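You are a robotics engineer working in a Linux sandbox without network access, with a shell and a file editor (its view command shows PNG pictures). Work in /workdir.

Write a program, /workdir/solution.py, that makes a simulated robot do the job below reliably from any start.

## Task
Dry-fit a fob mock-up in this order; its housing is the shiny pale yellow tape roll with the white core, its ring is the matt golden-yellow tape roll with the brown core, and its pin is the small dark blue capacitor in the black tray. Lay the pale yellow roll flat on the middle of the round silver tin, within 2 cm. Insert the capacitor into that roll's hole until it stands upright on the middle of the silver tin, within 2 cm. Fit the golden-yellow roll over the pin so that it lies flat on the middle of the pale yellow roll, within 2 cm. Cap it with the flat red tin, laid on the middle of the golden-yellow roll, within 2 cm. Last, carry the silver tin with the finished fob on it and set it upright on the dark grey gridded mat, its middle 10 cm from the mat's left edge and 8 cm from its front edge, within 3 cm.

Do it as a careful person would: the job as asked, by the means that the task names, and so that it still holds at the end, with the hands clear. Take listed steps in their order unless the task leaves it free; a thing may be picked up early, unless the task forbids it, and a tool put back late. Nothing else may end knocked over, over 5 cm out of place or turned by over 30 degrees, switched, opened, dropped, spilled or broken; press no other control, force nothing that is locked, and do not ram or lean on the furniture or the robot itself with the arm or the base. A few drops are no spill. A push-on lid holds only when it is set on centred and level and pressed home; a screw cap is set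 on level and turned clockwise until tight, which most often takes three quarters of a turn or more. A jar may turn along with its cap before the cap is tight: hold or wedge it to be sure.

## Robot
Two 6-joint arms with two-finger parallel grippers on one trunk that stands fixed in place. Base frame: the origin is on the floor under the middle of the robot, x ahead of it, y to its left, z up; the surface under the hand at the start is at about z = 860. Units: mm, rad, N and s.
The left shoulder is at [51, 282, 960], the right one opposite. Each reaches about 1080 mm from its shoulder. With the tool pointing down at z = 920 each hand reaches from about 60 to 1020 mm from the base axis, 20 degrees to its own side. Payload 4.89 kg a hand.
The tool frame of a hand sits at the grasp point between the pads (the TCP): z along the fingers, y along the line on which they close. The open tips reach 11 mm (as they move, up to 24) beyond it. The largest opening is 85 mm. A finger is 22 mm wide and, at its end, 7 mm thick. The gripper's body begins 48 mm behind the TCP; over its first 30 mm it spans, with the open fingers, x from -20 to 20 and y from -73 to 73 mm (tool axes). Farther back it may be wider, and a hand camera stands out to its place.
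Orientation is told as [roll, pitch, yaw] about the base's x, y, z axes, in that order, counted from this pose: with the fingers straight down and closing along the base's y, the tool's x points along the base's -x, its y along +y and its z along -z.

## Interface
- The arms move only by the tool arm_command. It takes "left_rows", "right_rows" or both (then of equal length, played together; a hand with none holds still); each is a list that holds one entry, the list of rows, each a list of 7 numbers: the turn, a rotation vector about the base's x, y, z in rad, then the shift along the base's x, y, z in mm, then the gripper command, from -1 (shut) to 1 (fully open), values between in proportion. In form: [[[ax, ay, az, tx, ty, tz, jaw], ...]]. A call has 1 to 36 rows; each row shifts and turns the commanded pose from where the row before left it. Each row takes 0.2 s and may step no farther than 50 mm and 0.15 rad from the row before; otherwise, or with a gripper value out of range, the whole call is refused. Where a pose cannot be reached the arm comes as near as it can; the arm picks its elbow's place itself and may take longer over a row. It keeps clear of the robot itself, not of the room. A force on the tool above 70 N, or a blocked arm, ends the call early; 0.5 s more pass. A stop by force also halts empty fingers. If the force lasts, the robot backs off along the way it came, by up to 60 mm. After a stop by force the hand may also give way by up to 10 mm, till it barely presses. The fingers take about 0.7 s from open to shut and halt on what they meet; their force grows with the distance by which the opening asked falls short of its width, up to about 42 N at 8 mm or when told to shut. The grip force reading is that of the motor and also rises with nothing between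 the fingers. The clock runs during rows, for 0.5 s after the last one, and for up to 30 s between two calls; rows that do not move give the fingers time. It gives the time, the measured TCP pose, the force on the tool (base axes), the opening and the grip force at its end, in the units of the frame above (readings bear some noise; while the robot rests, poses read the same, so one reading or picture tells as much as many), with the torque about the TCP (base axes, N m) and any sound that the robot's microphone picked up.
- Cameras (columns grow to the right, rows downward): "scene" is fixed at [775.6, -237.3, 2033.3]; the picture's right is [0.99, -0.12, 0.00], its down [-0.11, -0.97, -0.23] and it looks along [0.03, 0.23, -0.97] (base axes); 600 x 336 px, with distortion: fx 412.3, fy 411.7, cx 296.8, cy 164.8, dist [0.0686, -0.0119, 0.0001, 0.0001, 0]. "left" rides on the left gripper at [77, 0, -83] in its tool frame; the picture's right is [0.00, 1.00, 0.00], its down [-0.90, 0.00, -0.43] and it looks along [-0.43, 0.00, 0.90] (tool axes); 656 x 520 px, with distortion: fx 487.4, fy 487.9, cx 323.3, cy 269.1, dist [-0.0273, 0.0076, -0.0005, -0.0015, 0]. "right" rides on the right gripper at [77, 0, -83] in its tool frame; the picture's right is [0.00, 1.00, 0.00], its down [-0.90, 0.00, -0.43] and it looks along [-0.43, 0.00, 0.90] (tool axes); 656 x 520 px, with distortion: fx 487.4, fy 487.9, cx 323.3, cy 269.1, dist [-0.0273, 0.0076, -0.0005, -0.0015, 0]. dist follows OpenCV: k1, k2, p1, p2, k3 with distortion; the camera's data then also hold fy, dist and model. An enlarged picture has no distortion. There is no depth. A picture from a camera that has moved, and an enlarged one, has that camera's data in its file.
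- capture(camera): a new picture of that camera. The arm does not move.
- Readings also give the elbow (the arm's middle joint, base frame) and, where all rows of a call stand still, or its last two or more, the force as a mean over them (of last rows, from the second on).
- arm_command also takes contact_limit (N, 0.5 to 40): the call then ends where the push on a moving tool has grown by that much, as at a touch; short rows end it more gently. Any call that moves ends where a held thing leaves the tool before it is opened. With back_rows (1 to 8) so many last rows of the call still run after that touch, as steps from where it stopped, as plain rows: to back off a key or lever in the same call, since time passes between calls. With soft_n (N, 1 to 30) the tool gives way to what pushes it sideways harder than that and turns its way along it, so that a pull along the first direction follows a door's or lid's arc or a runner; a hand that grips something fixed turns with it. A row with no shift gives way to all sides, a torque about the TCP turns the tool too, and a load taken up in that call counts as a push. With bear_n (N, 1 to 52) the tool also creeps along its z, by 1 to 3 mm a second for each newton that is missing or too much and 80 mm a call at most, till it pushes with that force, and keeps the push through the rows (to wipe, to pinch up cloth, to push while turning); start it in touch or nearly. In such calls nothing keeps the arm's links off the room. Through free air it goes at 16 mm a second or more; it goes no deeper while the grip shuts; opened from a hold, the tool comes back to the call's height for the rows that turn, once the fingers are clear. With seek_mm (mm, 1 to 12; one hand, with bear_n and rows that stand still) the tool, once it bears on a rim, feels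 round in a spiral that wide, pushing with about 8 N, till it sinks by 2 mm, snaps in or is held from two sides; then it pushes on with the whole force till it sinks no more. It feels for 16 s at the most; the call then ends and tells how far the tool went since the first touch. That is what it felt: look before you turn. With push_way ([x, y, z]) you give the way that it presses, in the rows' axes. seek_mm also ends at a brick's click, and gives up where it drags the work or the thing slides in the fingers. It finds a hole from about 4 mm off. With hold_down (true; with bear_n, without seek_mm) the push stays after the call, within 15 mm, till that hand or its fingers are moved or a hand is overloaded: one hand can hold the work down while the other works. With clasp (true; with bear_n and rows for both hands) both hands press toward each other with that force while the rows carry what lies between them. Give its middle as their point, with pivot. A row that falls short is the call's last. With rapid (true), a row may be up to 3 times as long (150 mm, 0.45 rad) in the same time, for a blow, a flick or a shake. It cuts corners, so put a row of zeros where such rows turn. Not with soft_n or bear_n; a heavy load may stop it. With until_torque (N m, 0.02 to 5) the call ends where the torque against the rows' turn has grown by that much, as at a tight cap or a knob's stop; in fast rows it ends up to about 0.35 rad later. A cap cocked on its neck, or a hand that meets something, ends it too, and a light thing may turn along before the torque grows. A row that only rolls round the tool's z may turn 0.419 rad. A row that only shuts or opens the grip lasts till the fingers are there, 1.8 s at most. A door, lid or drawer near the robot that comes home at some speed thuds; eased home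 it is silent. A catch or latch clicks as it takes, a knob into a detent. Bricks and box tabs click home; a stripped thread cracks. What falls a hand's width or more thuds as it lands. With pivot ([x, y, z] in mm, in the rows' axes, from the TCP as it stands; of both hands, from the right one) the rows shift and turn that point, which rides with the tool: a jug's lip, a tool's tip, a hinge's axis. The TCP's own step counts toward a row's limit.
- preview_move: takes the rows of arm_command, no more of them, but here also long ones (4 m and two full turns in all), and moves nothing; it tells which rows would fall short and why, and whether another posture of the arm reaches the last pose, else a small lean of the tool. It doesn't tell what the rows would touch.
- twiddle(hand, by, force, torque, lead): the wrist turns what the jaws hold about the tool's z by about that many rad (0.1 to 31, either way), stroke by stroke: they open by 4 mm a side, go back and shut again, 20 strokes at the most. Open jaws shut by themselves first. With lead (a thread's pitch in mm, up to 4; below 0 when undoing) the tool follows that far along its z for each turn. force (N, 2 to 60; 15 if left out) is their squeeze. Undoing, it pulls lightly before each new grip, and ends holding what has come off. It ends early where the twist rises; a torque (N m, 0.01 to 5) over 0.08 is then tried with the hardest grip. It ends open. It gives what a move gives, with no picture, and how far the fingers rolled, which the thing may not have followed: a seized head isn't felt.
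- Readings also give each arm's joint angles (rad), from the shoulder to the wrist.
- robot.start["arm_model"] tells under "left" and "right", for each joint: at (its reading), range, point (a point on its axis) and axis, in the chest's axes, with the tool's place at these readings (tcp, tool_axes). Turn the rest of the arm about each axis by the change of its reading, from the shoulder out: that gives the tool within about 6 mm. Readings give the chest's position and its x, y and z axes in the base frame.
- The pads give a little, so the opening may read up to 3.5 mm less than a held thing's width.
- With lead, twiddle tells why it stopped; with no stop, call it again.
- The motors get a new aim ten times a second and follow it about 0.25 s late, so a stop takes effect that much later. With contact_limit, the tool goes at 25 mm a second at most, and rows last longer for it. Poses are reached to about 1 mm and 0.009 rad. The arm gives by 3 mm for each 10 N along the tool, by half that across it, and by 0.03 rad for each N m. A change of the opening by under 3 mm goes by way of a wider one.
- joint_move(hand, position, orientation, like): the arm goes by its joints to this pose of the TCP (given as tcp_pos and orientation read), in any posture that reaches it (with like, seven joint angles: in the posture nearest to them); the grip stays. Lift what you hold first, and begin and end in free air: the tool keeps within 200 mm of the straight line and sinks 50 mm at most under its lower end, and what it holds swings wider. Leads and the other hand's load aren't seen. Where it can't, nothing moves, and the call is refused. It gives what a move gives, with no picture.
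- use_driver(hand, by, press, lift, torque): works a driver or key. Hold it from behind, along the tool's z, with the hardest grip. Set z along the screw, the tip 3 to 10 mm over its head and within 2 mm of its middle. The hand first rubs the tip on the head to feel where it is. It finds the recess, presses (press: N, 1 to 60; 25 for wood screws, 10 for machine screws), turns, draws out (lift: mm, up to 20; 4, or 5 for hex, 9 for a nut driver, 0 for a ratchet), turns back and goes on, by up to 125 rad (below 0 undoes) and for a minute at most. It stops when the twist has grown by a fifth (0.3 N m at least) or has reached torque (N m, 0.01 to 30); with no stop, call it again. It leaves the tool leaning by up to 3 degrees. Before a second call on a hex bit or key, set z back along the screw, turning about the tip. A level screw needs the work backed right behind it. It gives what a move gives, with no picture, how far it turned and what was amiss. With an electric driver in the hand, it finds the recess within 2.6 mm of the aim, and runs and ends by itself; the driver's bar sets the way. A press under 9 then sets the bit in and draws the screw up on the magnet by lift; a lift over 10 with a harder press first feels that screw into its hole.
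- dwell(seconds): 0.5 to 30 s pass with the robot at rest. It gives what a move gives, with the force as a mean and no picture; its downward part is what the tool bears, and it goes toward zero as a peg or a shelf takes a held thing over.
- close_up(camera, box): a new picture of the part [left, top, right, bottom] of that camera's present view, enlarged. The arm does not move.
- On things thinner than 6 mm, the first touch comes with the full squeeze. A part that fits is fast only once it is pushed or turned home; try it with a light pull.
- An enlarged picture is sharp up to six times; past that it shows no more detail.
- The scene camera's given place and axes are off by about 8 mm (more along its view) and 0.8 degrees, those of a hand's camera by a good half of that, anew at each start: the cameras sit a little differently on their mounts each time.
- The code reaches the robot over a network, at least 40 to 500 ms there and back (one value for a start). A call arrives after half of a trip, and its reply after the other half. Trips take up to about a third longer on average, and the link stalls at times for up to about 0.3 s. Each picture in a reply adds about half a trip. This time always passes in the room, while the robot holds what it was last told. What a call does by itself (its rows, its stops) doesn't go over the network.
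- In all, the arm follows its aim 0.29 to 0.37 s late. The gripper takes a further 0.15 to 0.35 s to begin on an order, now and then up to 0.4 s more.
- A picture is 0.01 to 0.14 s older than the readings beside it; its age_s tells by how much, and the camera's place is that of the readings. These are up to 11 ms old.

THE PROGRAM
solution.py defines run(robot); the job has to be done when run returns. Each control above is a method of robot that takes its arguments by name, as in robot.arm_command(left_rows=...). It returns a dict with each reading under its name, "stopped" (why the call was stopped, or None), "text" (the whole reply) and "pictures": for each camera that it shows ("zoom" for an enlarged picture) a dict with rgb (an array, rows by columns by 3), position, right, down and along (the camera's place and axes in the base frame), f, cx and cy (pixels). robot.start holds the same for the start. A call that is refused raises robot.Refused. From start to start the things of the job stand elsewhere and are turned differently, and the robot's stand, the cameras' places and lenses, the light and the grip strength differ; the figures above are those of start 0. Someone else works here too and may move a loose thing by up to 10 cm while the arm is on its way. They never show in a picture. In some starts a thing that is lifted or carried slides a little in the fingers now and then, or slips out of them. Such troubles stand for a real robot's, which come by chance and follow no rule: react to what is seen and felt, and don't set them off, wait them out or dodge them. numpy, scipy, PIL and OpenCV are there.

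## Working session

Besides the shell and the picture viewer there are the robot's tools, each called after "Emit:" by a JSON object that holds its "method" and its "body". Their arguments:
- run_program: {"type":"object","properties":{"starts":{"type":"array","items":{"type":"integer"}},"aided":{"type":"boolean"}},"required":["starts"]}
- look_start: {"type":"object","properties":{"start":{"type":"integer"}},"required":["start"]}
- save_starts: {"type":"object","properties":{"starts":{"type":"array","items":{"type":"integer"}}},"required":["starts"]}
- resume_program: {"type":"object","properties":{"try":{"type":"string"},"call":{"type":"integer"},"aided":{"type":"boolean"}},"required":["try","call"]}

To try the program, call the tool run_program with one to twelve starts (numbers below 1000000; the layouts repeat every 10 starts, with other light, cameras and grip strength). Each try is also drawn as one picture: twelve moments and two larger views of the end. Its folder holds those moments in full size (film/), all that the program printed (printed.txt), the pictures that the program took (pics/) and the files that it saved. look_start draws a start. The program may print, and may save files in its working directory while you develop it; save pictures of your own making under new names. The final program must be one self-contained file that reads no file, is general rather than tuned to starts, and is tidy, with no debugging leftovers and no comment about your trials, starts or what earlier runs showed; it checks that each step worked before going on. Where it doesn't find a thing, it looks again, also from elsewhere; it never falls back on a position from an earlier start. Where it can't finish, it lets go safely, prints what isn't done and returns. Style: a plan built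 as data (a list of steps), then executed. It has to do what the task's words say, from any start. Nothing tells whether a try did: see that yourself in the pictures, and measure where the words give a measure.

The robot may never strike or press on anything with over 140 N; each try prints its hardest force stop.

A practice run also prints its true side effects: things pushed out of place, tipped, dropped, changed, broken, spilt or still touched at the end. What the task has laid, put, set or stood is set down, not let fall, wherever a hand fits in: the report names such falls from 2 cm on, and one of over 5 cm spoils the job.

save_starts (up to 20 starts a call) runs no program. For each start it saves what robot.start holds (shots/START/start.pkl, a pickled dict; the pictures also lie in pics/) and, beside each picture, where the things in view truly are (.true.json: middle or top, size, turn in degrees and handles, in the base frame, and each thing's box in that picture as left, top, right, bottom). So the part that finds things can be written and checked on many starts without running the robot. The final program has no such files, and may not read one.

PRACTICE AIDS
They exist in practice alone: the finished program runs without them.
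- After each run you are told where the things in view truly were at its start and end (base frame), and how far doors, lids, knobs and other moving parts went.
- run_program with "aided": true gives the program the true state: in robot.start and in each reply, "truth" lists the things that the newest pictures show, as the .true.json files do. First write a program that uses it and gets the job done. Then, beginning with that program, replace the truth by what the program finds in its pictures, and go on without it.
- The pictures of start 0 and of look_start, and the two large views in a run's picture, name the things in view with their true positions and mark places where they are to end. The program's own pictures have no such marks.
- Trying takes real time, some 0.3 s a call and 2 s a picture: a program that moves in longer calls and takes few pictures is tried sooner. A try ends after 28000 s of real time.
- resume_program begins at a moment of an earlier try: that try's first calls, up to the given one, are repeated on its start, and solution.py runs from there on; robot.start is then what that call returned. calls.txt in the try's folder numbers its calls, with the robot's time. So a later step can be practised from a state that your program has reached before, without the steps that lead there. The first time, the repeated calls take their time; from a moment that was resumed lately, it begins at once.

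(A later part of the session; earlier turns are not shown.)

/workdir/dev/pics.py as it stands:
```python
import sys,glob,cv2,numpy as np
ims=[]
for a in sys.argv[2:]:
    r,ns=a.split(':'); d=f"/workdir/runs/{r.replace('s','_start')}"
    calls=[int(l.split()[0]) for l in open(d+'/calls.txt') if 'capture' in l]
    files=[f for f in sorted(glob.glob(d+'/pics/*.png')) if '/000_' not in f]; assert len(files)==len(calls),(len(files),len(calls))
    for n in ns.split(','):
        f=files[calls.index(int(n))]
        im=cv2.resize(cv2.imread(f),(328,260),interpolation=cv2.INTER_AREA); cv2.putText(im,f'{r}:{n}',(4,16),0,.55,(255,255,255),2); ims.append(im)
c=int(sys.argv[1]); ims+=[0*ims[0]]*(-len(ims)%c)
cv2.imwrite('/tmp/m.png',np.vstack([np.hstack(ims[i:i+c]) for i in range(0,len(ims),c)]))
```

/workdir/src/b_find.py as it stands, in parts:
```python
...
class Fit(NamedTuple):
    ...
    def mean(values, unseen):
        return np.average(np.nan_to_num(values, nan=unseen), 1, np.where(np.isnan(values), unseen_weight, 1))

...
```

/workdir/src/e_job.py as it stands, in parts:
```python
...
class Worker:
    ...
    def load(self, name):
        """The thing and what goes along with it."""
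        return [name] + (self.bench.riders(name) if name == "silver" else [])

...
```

Emit:
{"method": "run_program", "body": {"starts": [1071,2072,3073,4074,5075,6076,7077,8078,9079,10080,11082,12087]}}

```text
start 1071: the program ran to its end; ended at 291 s after 148 calls; force stops 0; side effects: none; picture: runs/043_start1071/film.png
truly, at the start (base frame, mm): heat tape roll middle [565.0, -156.0, 870.0], turned -150.0 degrees; alcohol pad tin middle [673.0, 64.0, 871.0], turned 13.0 degrees; capacitor middle [670.0, 280.0, 879.0], turned -90.0 degrees; insulating tape middle [549.0, -54.0, 869.0], turned -105.0 degrees; flux tin middle [650.0, -290.0, 864.0], turned -90.0 degrees; gridded bench mat middle [994.0, -87.0, 861.0], turned -90.0 degrees; flux tin lid middle [650.0, -290.0, 867.0], turned -90.0 degrees; antistatic tray middle [670.0, 280.0, 871.0], turned -90.0 degrees; supply lead plug middle [838.0, 250.0, 863.0], turned -90.0 degrees; card loader board middle [890.0, -213.0, 882.0], turned -88.0 degrees; four-port controller board middle [876.0, -74.0, 882.0], turned -90.0 degrees; reset lever middle [870.0, -22.0, 894.0], turned to -0.0 degrees (shut 0.0, open 22.0); disc hub middle [920.0, -203.0, 919.0], turned to -0.0 degrees (shut 0.0, open 360.0)
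truly, at the end (base frame, mm): alcohol pad tin middle [851.0, 113.0, 873.0], turned 33.0 degrees; insulating tape middle [849.0, 111.0, 914.0], turned -84.0 degrees; flux tin middle [849.0, 111.0, 928.0], turned -69.0 degrees; gridded bench mat middle [994.0, -87.0, 861.0], turned -90.0 degrees; antistatic tray middle [670.0, 280.0, 871.0], turned -90.0 degrees; cleaning cloth middle [619.0, 618.0, 861.0], its own corners [[532.0, 693.0, 861.0], [544.0, 536.0, 861.0], [700.0, 545.0, 861.0], [689.0, 702.0, 861.0]], 100% lying open; antistatic brush middle [790.0, 470.0, 868.0], turned 0.0 degrees; fine screwdriver middle [771.0, -526.0, 865.0], turned 92.0 degrees
truly, parts that move: reset lever turns from 0 (shut) to 22 (open) degrees: -0 at the start, -0 to -0 on the way, -0 at the end; disc hub turns from 0 (shut) to 360 (open) degrees: -0 at the start, -0 to -0 on the way, -0 at the end; fan rotor turns from 0 (shut) to 360 (open) degrees: 0 at the start, 0 to 0 on the way, 0 at the end; fan push switch slides from 0 (shut) to 3 (open) mm: -0 at the start, -0 to -0 on the way, -0 at the end
Step: lay the pale yellow roll on the silver tin
Step: stand the capacitor in that roll's hole
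Step: fit the golden-yellow roll over the pin
Step: cap the fob with the red tin
Step: carry the silver tin to the mat
All steps are done.

start 2072: the program ran to its end; ended at 219 s after 151 calls; force stops 0; side effects: none; picture: runs/043_start2072/film.png
truly, at the start (base frame, mm): heat tape roll middle [727.0, -10.0, 870.0], turned 179.0 degrees; alcohol pad tin middle [720.0, 83.0, 871.0], turned -140.0 degrees; capacitor middle [770.0, 280.0, 879.0], turned -90.0 degrees; insulating tape middle [707.0, -210.0, 869.0], turned -22.0 degrees; flux tin middle [750.0, -290.0, 864.0], turned -90.0 degrees; gridded bench mat middle [1094.0, -87.0, 861.0], turned -90.0 degrees; flux tin lid middle [750.0, -290.0, 867.0], turned -90.0 degrees; antistatic tray middle [770.0, 280.0, 871.0], turned -90.0 degrees; card loader board middle [990.0, -213.0, 882.0], turned -88.0 degrees; fine screwdriver middle [871.0, -526.0, 865.0], turned 92.0 degrees; disc hub middle [1020.0, -203.0, 919.0], turned to -0.0 degrees (shut 0.0, open 360.0); fine screwdriver middle [888.0, -530.0, 865.0], turned 90.0 degrees; four-port controller board middle [976.0, -74.0, 882.0], turned -90.0 degrees; fine screwdriver middle [905.0, -534.0, 865.0], turned 88.0 degrees; printed drive tray middle [1030.0, -205.0, 897.0], turned -90.0 degrees
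truly, at the end (base frame, mm): heat tape roll middle [950.0, 113.0, 895.0], turned 178.0 degrees; alcohol pad tin middle [950.0, 113.0, 873.0], turned -141.0 degrees; insulating tape middle [949.0, 113.0, 914.0], turned -22.0 degrees; flux tin middle [949.0, 113.0, 928.0], turned -145.0 degrees; gridded bench mat middle [1094.0, -87.0, 861.0], turned -90.0 degrees; antistatic tray middle [770.0, 280.0, 871.0], turned -90.0 degrees; cleaning cloth middle [719.0, 618.0, 861.0], its own corners [[632.0, 693.0, 861.0], [644.0, 536.0, 861.0], [800.0, 545.0, 861.0], [789.0, 702.0, 861.0]], 100% lying open
truly, parts that move: disc hub turns from 0 (shut) to 360 (open) degrees: -0 at the start, -0 to -0 on the way, -0 at the end; fan rotor turns from 0 (shut) to 360 (open) degrees: 0 at the start, 0 to 0 on the way, 0 at the end; reset lever turns from 0 (shut) to 22 (open) degrees: -0 at the start, -0 to -0 on the way, -0 at the end; fan push switch slides from 0 (shut) to 3 (open) mm: -0 at the start, -0 to -0 on the way, -0 at the end
Step: lay the pale yellow roll on the silver tin
Step: stand the capacitor in that roll's hole
Step: fit the golden-yellow roll over the pin
Step: cap the fob with the red tin
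Step: carry the silver tin to the mat
All steps are done.

start 3073: the program ran to its end; ended at 254 s after 150 calls; force stops 0; side effects: none; picture: runs/043_start3073/film.png
truly, at the start (base frame, mm): heat tape roll middle [592.0, 90.0, 870.0], turned 63.0 degrees; alcohol pad tin middle [726.0, -16.0, 871.0], turned 90.0 degrees; capacitor middle [720.0, 230.0, 879.0], turned -90.0 degrees; insulating tape middle [697.0, -438.0, 869.0], turned 117.0 degrees; flux tin middle [700.0, -340.0, 864.0], turned -90.0 degrees; gridded bench mat middle [1044.0, -137.0, 861.0], turned -90.0 degrees; flux tin lid middle [700.0, -340.0, 867.0], turned -90.0 degrees; antistatic tray middle [720.0, 230.0, 871.0], turned -90.0 degrees
truly, at the end (base frame, mm): heat tape roll middle [903.0, 63.0, 895.0], turned 86.0 degrees; alcohol pad tin middle [903.0, 61.0, 873.0], turned 112.0 degrees; insulating tape middle [905.0, 63.0, 914.0], turned 140.0 degrees; flux tin middle [903.0, 62.0, 928.0], turned -67.0 degrees; gridded bench mat middle [1044.0, -137.0, 861.0], turned -90.0 degrees; cleaning cloth middle [668.0, 568.0, 861.0], its own corners [[582.0, 643.0, 861.0], [593.0, 486.0, 861.0], [750.0, 495.0, 861.0], [739.0, 652.0, 861.0]], 100% lying open; antistatic tray middle [720.0, 230.0, 871.0], turned -90.0 degrees
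truly, parts that move: disc hub turns from 0 (shut) to 360 (open) degrees: -0 at the start, -0 to -0 on the way, -0 at the end; reset lever turns from 0 (shut) to 22 (open) degrees: -0 at the start, -0 to -0 on the way, -0 at the end; fan rotor turns from 0 (shut) to 360 (open) degrees: 0 at the start, 0 to 0 on the way, 0 at the end; voltage dial turns from 0 (shut) to 240 (open) degrees: 0 at the start, 0 to 0 on the way, 0 at the end; fan push switch slides from 0 (shut) to 3 (open) mm: -0 at the start, -0 to -0 on the way, -0 at the end
Step: lay the pale yellow roll on the silver tin
Step: stand the capacitor in that roll's hole
Step: fit the golden-yellow roll over the pin
Step: cap the fob with the red tin
Step: carry the silver tin to the mat
All steps are done.

start 4074: the program ran to its end; ended at 257 s after 151 calls; force stops 0; side effects: none; picture: runs/043_start4074/film.png
truly, at the start (base frame, mm): heat tape roll middle [732.0, -265.0, 870.0], turned 156.0 degrees; alcohol pad tin middle [724.0, 29.0, 871.0], turned 129.0 degrees; capacitor middle [720.0, 230.0, 879.0], turned -90.0 degrees; insulating tape middle [608.0, -140.0, 869.0], turned 16.0 degrees; flux tin middle [700.0, -340.0, 864.0], turned -90.0 degrees; gridded bench mat middle [1044.0, -137.0, 861.0], turned -90.0 degrees; flux tin lid middle [700.0, -340.0, 867.0], turned -90.0 degrees; antistatic tray middle [720.0, 230.0, 871.0], turned -90.0 degrees
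truly, at the end (base frame, mm): heat tape roll middle [900.0, 61.0, 895.0], turned -168.0 degrees; alcohol pad tin middle [901.0, 60.0, 873.0], turned 165.0 degrees; insulating tape middle [897.0, 60.0, 914.0], turned 51.0 degrees; flux tin middle [898.0, 61.0, 928.0], turned -54.0 degrees; gridded bench mat middle [1044.0, -137.0, 861.0], turned -90.0 degrees; cleaning cloth middle [668.0, 568.0, 861.0], its own corners [[582.0, 643.0, 861.0], [594.0, 486.0, 861.0], [750.0, 495.0, 861.0], [739.0, 652.0, 861.0]], 100% lying open; antistatic tray middle [720.0, 230.0, 871.0], turned -90.0 degrees
truly, parts that move: disc hub turns from 0 (shut) to 360 (open) degrees: -0 at the start, -0 to -0 on the way, -0 at the end; reset lever turns from 0 (shut) to 22 (open) degrees: -0 at the start, -0 to -0 on the way, -0 at the end; fan rotor turns from 0 (shut) to 360 (open) degrees: 0 at the start, 0 to 0 on the way, 0 at the end; fan push switch slides from 0 (shut) to 3 (open) mm: -0 at the start, -0 to -0 on the way, -0 at the end
Step: lay the pale yellow roll on the silver tin
Step: stand the capacitor in that roll's hole
Step: fit the golden-yellow roll over the pin
Step: cap the fob with the red tin
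Step: carry the silver tin to the mat
All steps are done.

start 5075: the program ran to its end; ended at 235 s after 144 calls; force stops 0; side effects: none; picture: runs/043_start5075/film.png
truly, at the start (base frame, mm): heat tape roll middle [543.0, -35.0, 870.0], turned -180.0 degrees; alcohol pad tin middle [649.0, 109.0, 871.0], turned -119.0 degrees; capacitor middle [670.0, 330.0, 879.0], turned -90.0 degrees; insulating tape middle [645.0, -364.0, 869.0], turned 56.0 degrees; flux tin middle [650.0, -240.0, 864.0], turned -90.0 degrees; gridded bench mat middle [994.0, -37.0, 861.0], turned -90.0 degrees; flux tin lid middle [650.0, -240.0, 867.0], turned -90.0 degrees; antistatic tray middle [670.0, 330.0, 871.0], turned -90.0 degrees; supply lead plug middle [838.0, 300.0, 863.0], turned -90.0 degrees; reset lever middle [870.0, 28.0, 894.0], turned to -0.0 degrees (shut 0.0, open 22.0); card loader board middle [890.0, -163.0, 882.0], turned -88.0 degrees
truly, at the end (base frame, mm): heat tape roll middle [851.0, 163.0, 895.0], turned -150.0 degrees; alcohol pad tin middle [851.0, 164.0, 873.0], turned -89.0 degrees; insulating tape middle [850.0, 163.0, 914.0], turned 86.0 degrees; flux tin middle [850.0, 162.0, 928.0], turned -60.0 degrees; gridded bench mat middle [994.0, -37.0, 861.0], turned -90.0 degrees; antistatic tray middle [670.0, 330.0, 871.0], turned -90.0 degrees; cleaning cloth middle [619.0, 668.0, 861.0], its own corners [[532.0, 743.0, 861.0], [544.0, 586.0, 861.0], [700.0, 595.0, 861.0], [689.0, 752.0, 861.0]], 100% lying open; fine screwdriver middle [771.0, -476.0, 865.0], turned 92.0 degrees; fine screwdriver middle [788.0, -480.0, 865.0], turned 90.0 degrees; antistatic brush middle [790.0, 520.0, 868.0], turned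 0.0 degrees
truly, parts that move: reset lever turns from 0 (shut) to 22 (open) degrees: -0 at the start, -0 to -0 on the way, -0 at the end; disc hub turns from 0 (shut) to 360 (open) degrees: -0 at the start, -0 to -0 on the way, -0 at the end; fan rotor turns from 0 (shut) to 360 (open) degrees: 0 at the start, 0 to 0 on the way, 0 at the end; fan push switch slides from 0 (shut) to 3 (open) mm: -0 at the start, -0 to -0 on the way, -0 at the end
Step: lay the pale yellow roll on the silver tin
Step: stand the capacitor in that roll's hole
Step: fit the golden-yellow roll over the pin
Step: cap the fob with the red tin
Step: carry the silver tin to the mat
All steps are done.

start 6076: the program ran to its end; ended at 276 s after 155 calls; force stops 0; side effects: none; picture: runs/043_start6076/film.png
truly, at the start (base frame, mm): heat tape roll middle [773.0, -190.0, 870.0], turned -74.0 degrees; alcohol pad tin middle [715.0, 77.0, 871.0], turned -136.0 degrees; capacitor middle [720.0, 280.0, 879.0], turned -90.0 degrees; insulating tape middle [584.0, -204.0, 869.0], turned -129.0 degrees; flux tin middle [700.0, -290.0, 864.0], turned -90.0 degrees; gridded bench mat middle [1044.0, -87.0, 861.0], turned -90.0 degrees; flux tin lid middle [700.0, -290.0, 867.0], turned -90.0 degrees; antistatic tray middle [720.0, 280.0, 871.0], turned -90.0 degrees; supply lead plug middle [888.0, 250.0, 863.0], turned -90.0 degrees; fine screwdriver middle [821.0, -526.0, 865.0], turned 92.0 degrees
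truly, at the end (base frame, mm): heat tape roll middle [900.0, 114.0, 895.0], turned -40.0 degrees; alcohol pad tin middle [901.0, 114.0, 873.0], turned -101.0 degrees; insulating tape middle [900.0, 114.0, 914.0], turned -94.0 degrees; flux tin middle [900.0, 113.0, 928.0], turned -55.0 degrees; gridded bench mat middle [1044.0, -87.0, 861.0], turned -90.0 degrees; antistatic tray middle [720.0, 280.0, 871.0], turned -90.0 degrees; cleaning cloth middle [669.0, 618.0, 861.0], its own corners [[582.0, 693.0, 861.0], [594.0, 536.0, 861.0], [750.0, 545.0, 861.0], [739.0, 702.0, 861.0]], 100% lying open
truly, parts that move: disc hub turns from 0 (shut) to 360 (open) degrees: -0 at the start, -0 to -0 on the way, -0 at the end; reset lever turns from 0 (shut) to 22 (open) degrees: -0 at the start, -0 to -0 on the way, -0 at the end; fan rotor turns from 0 (shut) to 360 (open) degrees: 0 at the start, 0 to 0 on the way, 0 at the end; voltage dial turns from 0 (shut) to 240 (open) degrees: 0 at the start, 0 to 0 on the way, 0 at the end; fan push switch slides from 0 (shut) to 3 (open) mm: -0 at the start, -0 to -0 on the way, -0 at the end
Step: lay the pale yellow roll on the silver tin
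Step: stand the capacitor in that roll's hole
Step: fit the golden-yellow roll over the pin
Step: cap the fob with the red tin
Step: carry the silver tin to the mat
All steps are done.

start 7077: the program ran to its end; ended at 279 s after 157 calls; force stops 0; side effects: none; picture: runs/043_start7077/film.png
truly, at the start (base frame, mm): heat tape roll middle [661.0, -10.0, 870.0], turned 63.0 degrees; alcohol pad tin middle [774.0, -107.0, 871.0], turned 55.0 degrees; capacitor middle [770.0, 230.0, 879.0], turned -90.0 degrees; insulating tape middle [628.0, -211.0, 869.0], turned -74.0 degrees; flux tin middle [750.0, -340.0, 864.0], turned -90.0 degrees; gridded bench mat middle [1094.0, -137.0, 861.0], turned -90.0 degrees; flux tin lid middle [750.0, -340.0, 867.0], turned -90.0 degrees; antistatic tray middle [770.0, 230.0, 871.0], turned -90.0 degrees; supply lead plug middle [938.0, 200.0, 863.0], turned -90.0 degrees
truly, at the end (base frame, mm): heat tape roll middle [951.0, 61.0, 895.0], turned 78.0 degrees; alcohol pad tin middle [951.0, 63.0, 873.0], turned 70.0 degrees; insulating tape middle [951.0, 63.0, 914.0], turned -59.0 degrees; flux tin middle [948.0, 63.0, 928.0], turned -75.0 degrees; gridded bench mat middle [1094.0, -137.0, 861.0], turned -90.0 degrees; antistatic tray middle [770.0, 230.0, 871.0], turned -90.0 degrees
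truly, parts that move: disc hub turns from 0 (shut) to 360 (open) degrees: -0 at the start, -0 to -0 on the way, -0 at the end; voltage dial turns from 0 (shut) to 240 (open) degrees: 0 at the start, 0 to 0 on the way, 0 at the end; reset lever turns from 0 (shut) to 22 (open) degrees: -0 at the start, -0 to -0 on the way, -0 at the end; fan push switch slides from 0 (shut) to 3 (open) mm: -0 at the start, -0 to -0 on the way, -0 at the end; fan rotor turns from 0 (shut) to 360 (open) degrees: 0 at the start, 0 to 0 on the way, 0 at the end
Step: lay the pale yellow roll on the silver tin
Step: stand the capacitor in that roll's hole
Step: fit the golden-yellow roll over the pin
Step: cap the fob with the red tin
Step: carry the silver tin to the mat
All steps are done.

start 8078: the program ran to its end; ended at 319 s after 193 calls; force stops 0; side effects: none; picture: runs/043_start8078/film.png
truly, at the start (base frame, mm): heat tape roll middle [562.0, -305.0, 870.0], turned -14.0 degrees; alcohol pad tin middle [647.0, -102.0, 871.0], turned 109.0 degrees; capacitor middle [670.0, 230.0, 879.0], turned -90.0 degrees; insulating tape middle [662.0, -441.0, 869.0], turned -103.0 degrees; flux tin middle [650.0, -340.0, 864.0], turned -90.0 degrees; gridded bench mat middle [994.0, -137.0, 861.0], turned -90.0 degrees; antistatic tray middle [670.0, 230.0, 871.0], turned -90.0 degrees; flux tin lid middle [650.0, -340.0, 867.0], turned -90.0 degrees; supply lead plug middle [838.0, 200.0, 863.0], turned -90.0 degrees
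truly, at the end (base frame, mm): heat tape roll middle [851.0, 63.0, 895.0], turned -11.0 degrees; alcohol pad tin middle [852.0, 63.0, 873.0], turned 113.0 degrees; insulating tape middle [851.0, 62.0, 914.0], turned -108.0 degrees; flux tin middle [850.0, 61.0, 928.0], turned -86.0 degrees; gridded bench mat middle [994.0, -137.0, 861.0], turned -90.0 degrees; antistatic tray middle [670.0, 230.0, 871.0], turned -90.0 degrees
truly, parts that move: disc hub turns from 0 (shut) to 360 (open) degrees: -0 at the start, -0 to -0 on the way, -0 at the end; lens sled slides from 0 (shut) to 11 (open) mm: 0 at the start, 0 to 0 on the way, 0 at the end; reset lever turns from 0 (shut) to 22 (open) degrees: -0 at the start, -0 to -0 on the way, -0 at the end; fan rotor turns from 0 (shut) to 360 (open) degrees: 0 at the start, 0 to 0 on the way, 0 at the end; voltage dial turns from 0 (shut) to 240 (open) degrees: 0 at the start, 0 to 0 on the way, 0 at the end; fan push switch slides from 0 (shut) to 3 (open) mm: -0 at the start, -0 to -0 on the way, -0 at the end
Step: lay the pale yellow roll on the silver tin
Trouble: the right arm was stopped: stopped in row 28 (right hand): the force on the tool changed by as much as was asked; the commanded pose now lies on the row's line, as far along as the tool got
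Step: lay the pale yellow roll on the silver tin
Step: stand the capacitor in that roll's hole
Step: fit the golden-yellow roll over the pin
Trouble: the golden-yellow roll has slipped out of the fingers
Step: fit the golden-yellow roll over the pin
Step: cap the fob with the red tin
Step: carry the silver tin to the mat
All steps are done.

start 9079: the program ran to its end; ended at 258 s after 148 calls; force stops 0; side effects: none; picture: runs/043_start9079/film.png
truly, at the start (base frame, mm): heat tape roll middle [674.0, -194.0, 870.0], turned -107.0 degrees; alcohol pad tin middle [680.0, 31.0, 871.0], turned -6.0 degrees; capacitor middle [720.0, 230.0, 879.0], turned -90.0 degrees; insulating tape middle [580.0, -408.0, 869.0], turned 89.0 degrees; flux tin middle [700.0, -340.0, 864.0], turned -90.0 degrees; gridded bench mat middle [1044.0, -137.0, 861.0], turned -90.0 degrees; antistatic tray middle [720.0, 230.0, 871.0], turned -90.0 degrees; flux tin lid middle [700.0, -340.0, 867.0], turned -90.0 degrees; supply lead plug middle [888.0, 200.0, 863.0], turned -90.0 degrees
truly, at the end (base frame, mm): heat tape roll middle [899.0, 61.0, 895.0], turned -107.0 degrees; alcohol pad tin middle [901.0, 61.0, 873.0], turned -6.0 degrees; insulating tape middle [900.0, 61.0, 914.0], turned 87.0 degrees; flux tin middle [899.0, 61.0, 928.0], turned -91.0 degrees; gridded bench mat middle [1044.0, -137.0, 861.0], turned -90.0 degrees; cleaning cloth middle [668.0, 568.0, 861.0], its own corners [[582.0, 643.0, 861.0], [594.0, 486.0, 861.0], [750.0, 495.0, 861.0], [739.0, 652.0, 861.0]], 100% lying open; antistatic tray middle [720.0, 230.0, 871.0], turned -90.0 degrees
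truly, parts that move: disc hub turns from 0 (shut) to 360 (open) degrees: -0 at the start, -0 to -0 on the way, -0 at the end; reset lever turns from 0 (shut) to 22 (open) degrees: -0 at the start, -0 to -0 on the way, -0 at the end; fan rotor turns from 0 (shut) to 360 (open) degrees: 0 at the start, 0 to 0 on the way, 0 at the end; voltage dial turns from 0 (shut) to 240 (open) degrees: 0 at the start, 0 to 0 on the way, 0 at the end; fan push switch slides from 0 (shut) to 3 (open) mm: -0 at the start, -0 to -0 on the way, -0 at the end
Step: lay the pale yellow roll on the silver tin
Step: stand the capacitor in that roll's hole
Step: fit the golden-yellow roll over the pin
Step: cap the fob with the red tin
Step: carry the silver tin to the mat
All steps are done.

start 10080: the program ran to its end; ended at 236 s after 151 calls; force stops 0; side effects: none; picture: runs/043_start10080/film.png
truly, at the start (base frame, mm): heat tape roll middle [757.0, 125.0, 870.0], turned -82.0 degrees; alcohol pad tin middle [713.0, 26.0, 871.0], turned -83.0 degrees; capacitor middle [720.0, 280.0, 879.0], turned -90.0 degrees; insulating tape middle [620.0, -93.0, 869.0], turned 167.0 degrees; flux tin middle [700.0, -290.0, 864.0], turned -90.0 degrees; gridded bench mat middle [1044.0, -87.0, 861.0], turned -90.0 degrees; antistatic tray middle [720.0, 280.0, 871.0], turned -90.0 degrees; flux tin lid middle [700.0, -290.0, 867.0], turned -90.0 degrees; antistatic brush middle [840.0, 470.0, 868.0], turned 0.0 degrees; supply lead plug middle [888.0, 250.0, 863.0], turned -90.0 degrees; cleaning cloth middle [668.0, 618.0, 861.0], its own corners [[582.0, 693.0, 861.0], [593.0, 536.0, 861.0], [750.0, 545.0, 861.0], [739.0, 702.0, 861.0]], 100% lying open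; supply lead middle [966.0, 349.0, 863.0]; four-port controller board middle [926.0, -74.0, 882.0], turned -90.0 degrees; white lead plug middle [1024.0, 195.0, 865.0], turned -177.0 degrees; rechargeable cell middle [1015.0, 510.0, 867.0], turned -84.0 degrees
truly, at the end (base frame, mm): heat tape roll middle [898.0, 111.0, 895.0], turned -80.0 degrees; alcohol pad tin middle [899.0, 110.0, 873.0], turned -77.0 degrees; insulating tape middle [900.0, 111.0, 914.0], turned 172.0 degrees; flux tin middle [901.0, 113.0, 928.0], turned -84.0 degrees; gridded bench mat middle [1044.0, -87.0, 861.0], turned -90.0 degrees; antistatic tray middle [720.0, 280.0, 871.0], turned -90.0 degrees; cleaning cloth middle [668.0, 618.0, 861.0], its own corners [[582.0, 693.0, 861.0], [593.0, 536.0, 861.0], [750.0, 545.0, 861.0], [739.0, 702.0, 861.0]], 100% lying open
truly, parts that move: disc hub turns from 0 (shut) to 360 (open) degrees: -0 at the start, -0 to -0 on the way, -0 at the end; reset lever turns from 0 (shut) to 22 (open) degrees: -0 at the start, -0 to -0 on the way, -0 at the end; fan rotor turns from 0 (shut) to 360 (open) degrees: 0 at the start, 0 to 0 on the way, 0 at the end; fan push switch slides from 0 (shut) to 3 (open) mm: -0 at the start, -0 to -0 on the way, -0 at the end
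Step: lay the pale yellow roll on the silver tin
Step: stand the capacitor in that roll's hole
Step: fit the golden-yellow roll over the pin
Step: cap the fob with the red tin
Step: carry the silver tin to the mat
All steps are done.

start 11082: the program ran to its end; ended at 264 s after 163 calls; force stops 0; side effects: none; picture: runs/043_start11082/film.png
truly, at the start (base frame, mm): heat tape roll middle [727.0, -10.0, 870.0], turned 179.0 degrees; alcohol pad tin middle [720.0, 83.0, 871.0], turned -140.0 degrees; capacitor middle [770.0, 280.0, 879.0], turned -90.0 degrees; insulating tape middle [707.0, -210.0, 869.0], turned -22.0 degrees; flux tin middle [750.0, -290.0, 864.0], turned -90.0 degrees; gridded bench mat middle [1094.0, -87.0, 861.0], turned -90.0 degrees; flux tin lid middle [750.0, -290.0, 867.0], turned -90.0 degrees; antistatic tray middle [770.0, 280.0, 871.0], turned -90.0 degrees; supply lead plug middle [938.0, 250.0, 863.0], turned -90.0 degrees
truly, at the end (base frame, mm): heat tape roll middle [950.0, 114.0, 895.0], turned 179.0 degrees; alcohol pad tin middle [950.0, 115.0, 873.0], turned -140.0 degrees; insulating tape middle [952.0, 116.0, 914.0], turned -24.0 degrees; flux tin middle [952.0, 116.0, 928.0], turned -90.0 degrees; gridded bench mat middle [1094.0, -87.0, 861.0], turned -90.0 degrees; antistatic tray middle [770.0, 280.0, 871.0], turned -90.0 degrees; cleaning cloth middle [719.0, 618.0, 861.0], its own corners [[632.0, 693.0, 861.0], [644.0, 536.0, 861.0], [800.0, 545.0, 861.0], [789.0, 702.0, 861.0]], 100% lying open
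truly, parts that move: disc hub turns from 0 (shut) to 360 (open) degrees: -0 at the start, -0 to -0 on the way, -0 at the end; fan rotor turns from 0 (shut) to 360 (open) degrees: 0 at the start, 0 to 0 on the way, 0 at the end; voltage dial turns from 0 (shut) to 240 (open) degrees: 0 at the start, 0 to 0 on the way, 0 at the end; reset lever turns from 0 (shut) to 22 (open) degrees: -0 at the start, -0 to -0 on the way, -0 at the end; fan push switch slides from 0 (shut) to 3 (open) mm: -0 at the start, -0 to -0 on the way, -0 at the end
Step: lay the pale yellow roll on the silver tin
Step: stand the capacitor in that roll's hole
Step: fit the golden-yellow roll over the pin
Trouble: the golden-yellow roll is not seen where it should be
Step: fit the golden-yellow roll over the pin
Step: cap the fob with the red tin
Step: carry the silver tin to the mat
All steps are done.

start 12087: the program ran to its end; ended at 306 s after 155 calls; force stops 0; side effects: none; picture: runs/043_start12087/film.png
truly, at the start (base frame, mm): heat tape roll middle [661.0, -10.0, 870.0], turned 63.0 degrees; alcohol pad tin middle [774.0, -107.0, 871.0], turned 55.0 degrees; capacitor middle [770.0, 230.0, 879.0], turned -90.0 degrees; insulating tape middle [628.0, -211.0, 869.0], turned -74.0 degrees; flux tin middle [750.0, -340.0, 864.0], turned -90.0 degrees; gridded bench mat middle [1094.0, -137.0, 861.0], turned -90.0 degrees; flux tin lid middle [750.0, -340.0, 867.0], turned -90.0 degrees; antistatic tray middle [770.0, 230.0, 871.0], turned -90.0 degrees; fine screwdriver middle [871.0, -576.0, 865.0], turned 92.0 degrees; fine screwdriver middle [888.0, -580.0, 865.0], turned 90.0 degrees; fine screwdriver middle [905.0, -584.0, 865.0], turned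 88.0 degrees; card loader board middle [990.0, -263.0, 882.0], turned -88.0 degrees
truly, at the end (base frame, mm): heat tape roll middle [950.0, 64.0, 895.0], turned 78.0 degrees; alcohol pad tin middle [951.0, 63.0, 873.0], turned 70.0 degrees; insulating tape middle [949.0, 65.0, 914.0], turned -60.0 degrees; flux tin middle [948.0, 62.0, 928.0], turned -75.0 degrees; gridded bench mat middle [1094.0, -137.0, 861.0], turned -90.0 degrees; cleaning cloth middle [718.0, 568.0, 861.0], its own corners [[632.0, 643.0, 861.0], [644.0, 486.0, 861.0], [800.0, 495.0, 861.0], [789.0, 652.0, 861.0]], 100% lying open; antistatic tray middle [770.0, 230.0, 871.0], turned -90.0 degrees
truly, parts that move: disc hub turns from 0 (shut) to 360 (open) degrees: -0 at the start, -0 to -0 on the way, -0 at the end; fan rotor turns from 0 (shut) to 360 (open) degrees: 0 at the start, 0 to 0 on the way, 0 at the end; reset lever turns from 0 (shut) to 22 (open) degrees: -0 at the start, -0 to -0 on the way, -0 at the end; fan push switch slides from 0 (shut) to 3 (open) mm: -0 at the start, -0 to -0 on the way, -0 at the end
Step: lay the pale yellow roll on the silver tin
Step: stand the capacitor in that roll's hole
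Step: fit the golden-yellow roll over the pin
Step: cap the fob with the red tin
Step: carry the silver tin to the mat
All steps are done.
```

```bash
cd /workdir && cat > dev/pincheck.py <<'E'
import sys,glob,json,cv2,numpy as np
# for each run: the last picture from high over the stack in which the hole is not yet red
SIL={1:(673,64),2:(720,83),3:(726,-16),4:(724,29),5:(649,109),6:(715,77),7:(774,-107),8:(647,-102),9:(680,31),0:(713,26)}
ims=[]
for d in sorted(glob.glob(f'/workdir/runs/{sys.argv[1]}_start*'),key=lambda d:int(d.split('start')[1])):
    s=int(d.split('start')[1]); P=np.r_[SIL[s%10],915.]; best=None
    for f in sorted(glob.glob(d+'/pics/*.png'))[11:]:
        j=json.load(open(f[:-3]+'json')); q=np.array([j[k] for k in('right','down','along')])@(P-j['position'])
        if not 130<q[2]<230 or np.hypot(*q[:2])>0.4*q[2]: continue
        m=q[:2]/q[2]*j['f']+[j['cx'],j['cy']]; half=45*j['f']/q[2]; Z=110/half
        im=cv2.warpAffine(cv2.imread(f),np.array([[Z,0,(half-m[0])*Z],[0,Z,(half-m[1])*Z]]),(220,220))
        c=im[80:140,80:140].astype(float)
        if (c[...,2]>1.7*c[...,1]+10).mean()>0.5: break
        best=im
    cv2.putText(best,str(s),(4,16),0,.55,(255,255,255),2); ims.append(best)
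ims+=[0*ims[0]]*(-len(ims)%6)
cv2.imwrite('/tmp/p.png',np.vstack([np.hstack(ims[i:i+6]) for i in range(0,len(ims),6)]))
E
python3 dev/pincheck.py 043; for s in 8078 11082; do grep capture runs/043_start$s/calls.txt | cut -d' ' -f1 | head -36 | tr '\n' ' '; echo; done
```

```text
3 5 7 9 12 14 16 18 22 28 31 34 37 41 45 47 49 55 59 62 66 68 74 78 80 84 89 92 95 98 101 105 107 113 116 119 
3 5 7 9 12 14 16 18 21 23 27 29 35 38 42 46 48 54 58 61 66 69 72 75 78 82 84 90 93 96 99 101 107 111 114 117 
```

View /tmp/p.png

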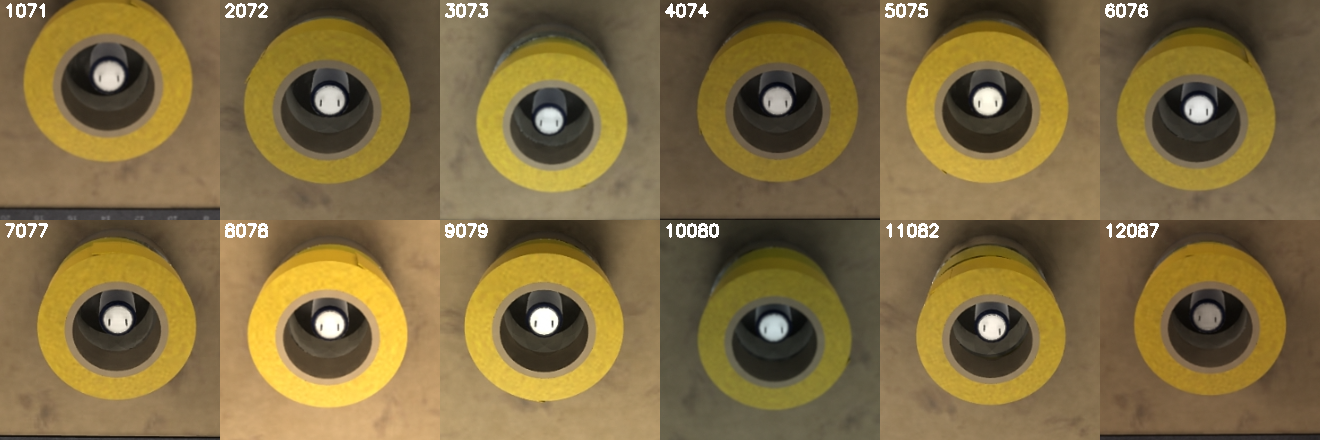

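```bash
cd /workdir && python3 dev/pics.py 4 043s8078:22,34,37,41 043s8078:84,89,92,98 043s11082:58,61,66,72
```

```text
(no output)
```

View /tmp/m.png

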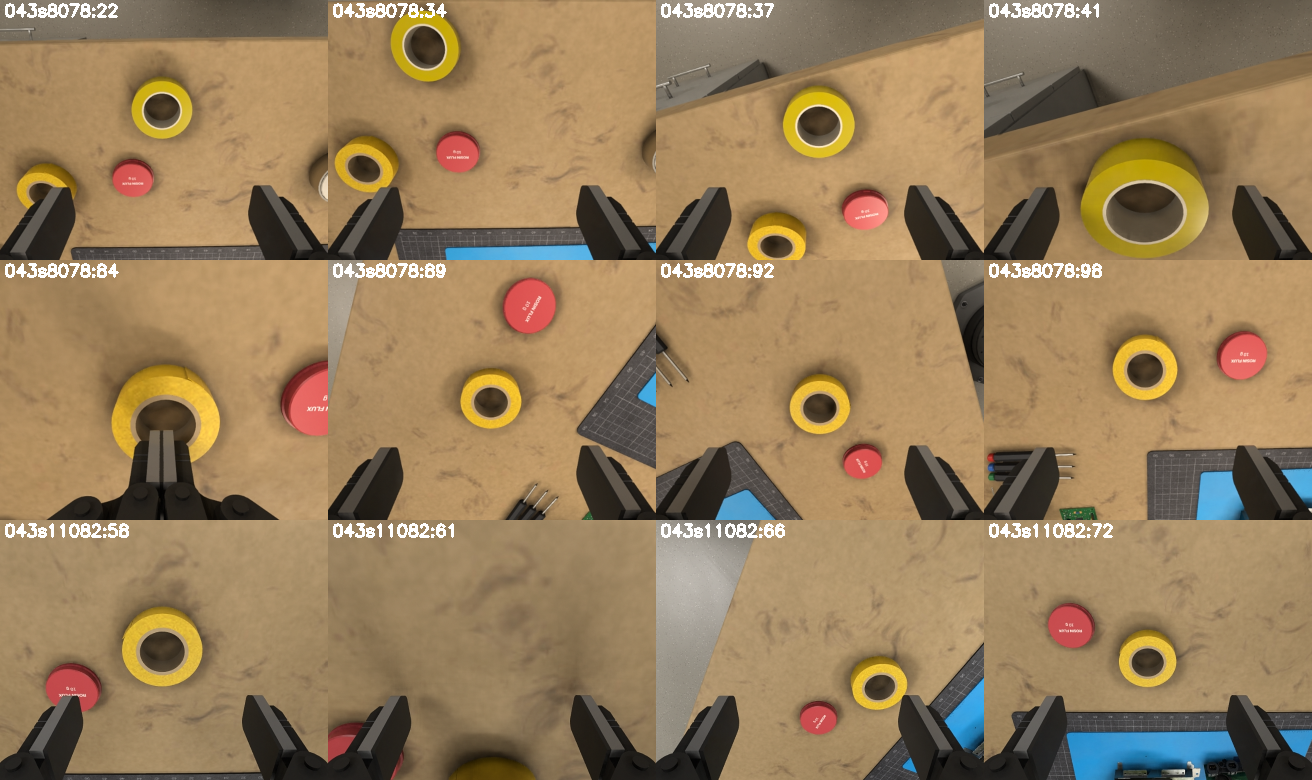

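```bash
cd /workdir && cmp solution.py runs/043_start12087/solution.py && cmp solution.py runs/029_start61/solution.py && echo same && grep -c -E "truth|open\(|pickle|FAULT" solution.py; grep -n -E "^(import|from|def run)" solution.py
```

```text
same
0
8:import itertools
9:from typing import Callable, NamedTuple
11:import cv2
12:import numpy as np
13:from scipy.optimize import least_squares
14:from scipy.spatial.transform import Rotation
1419:def run(robot):
```

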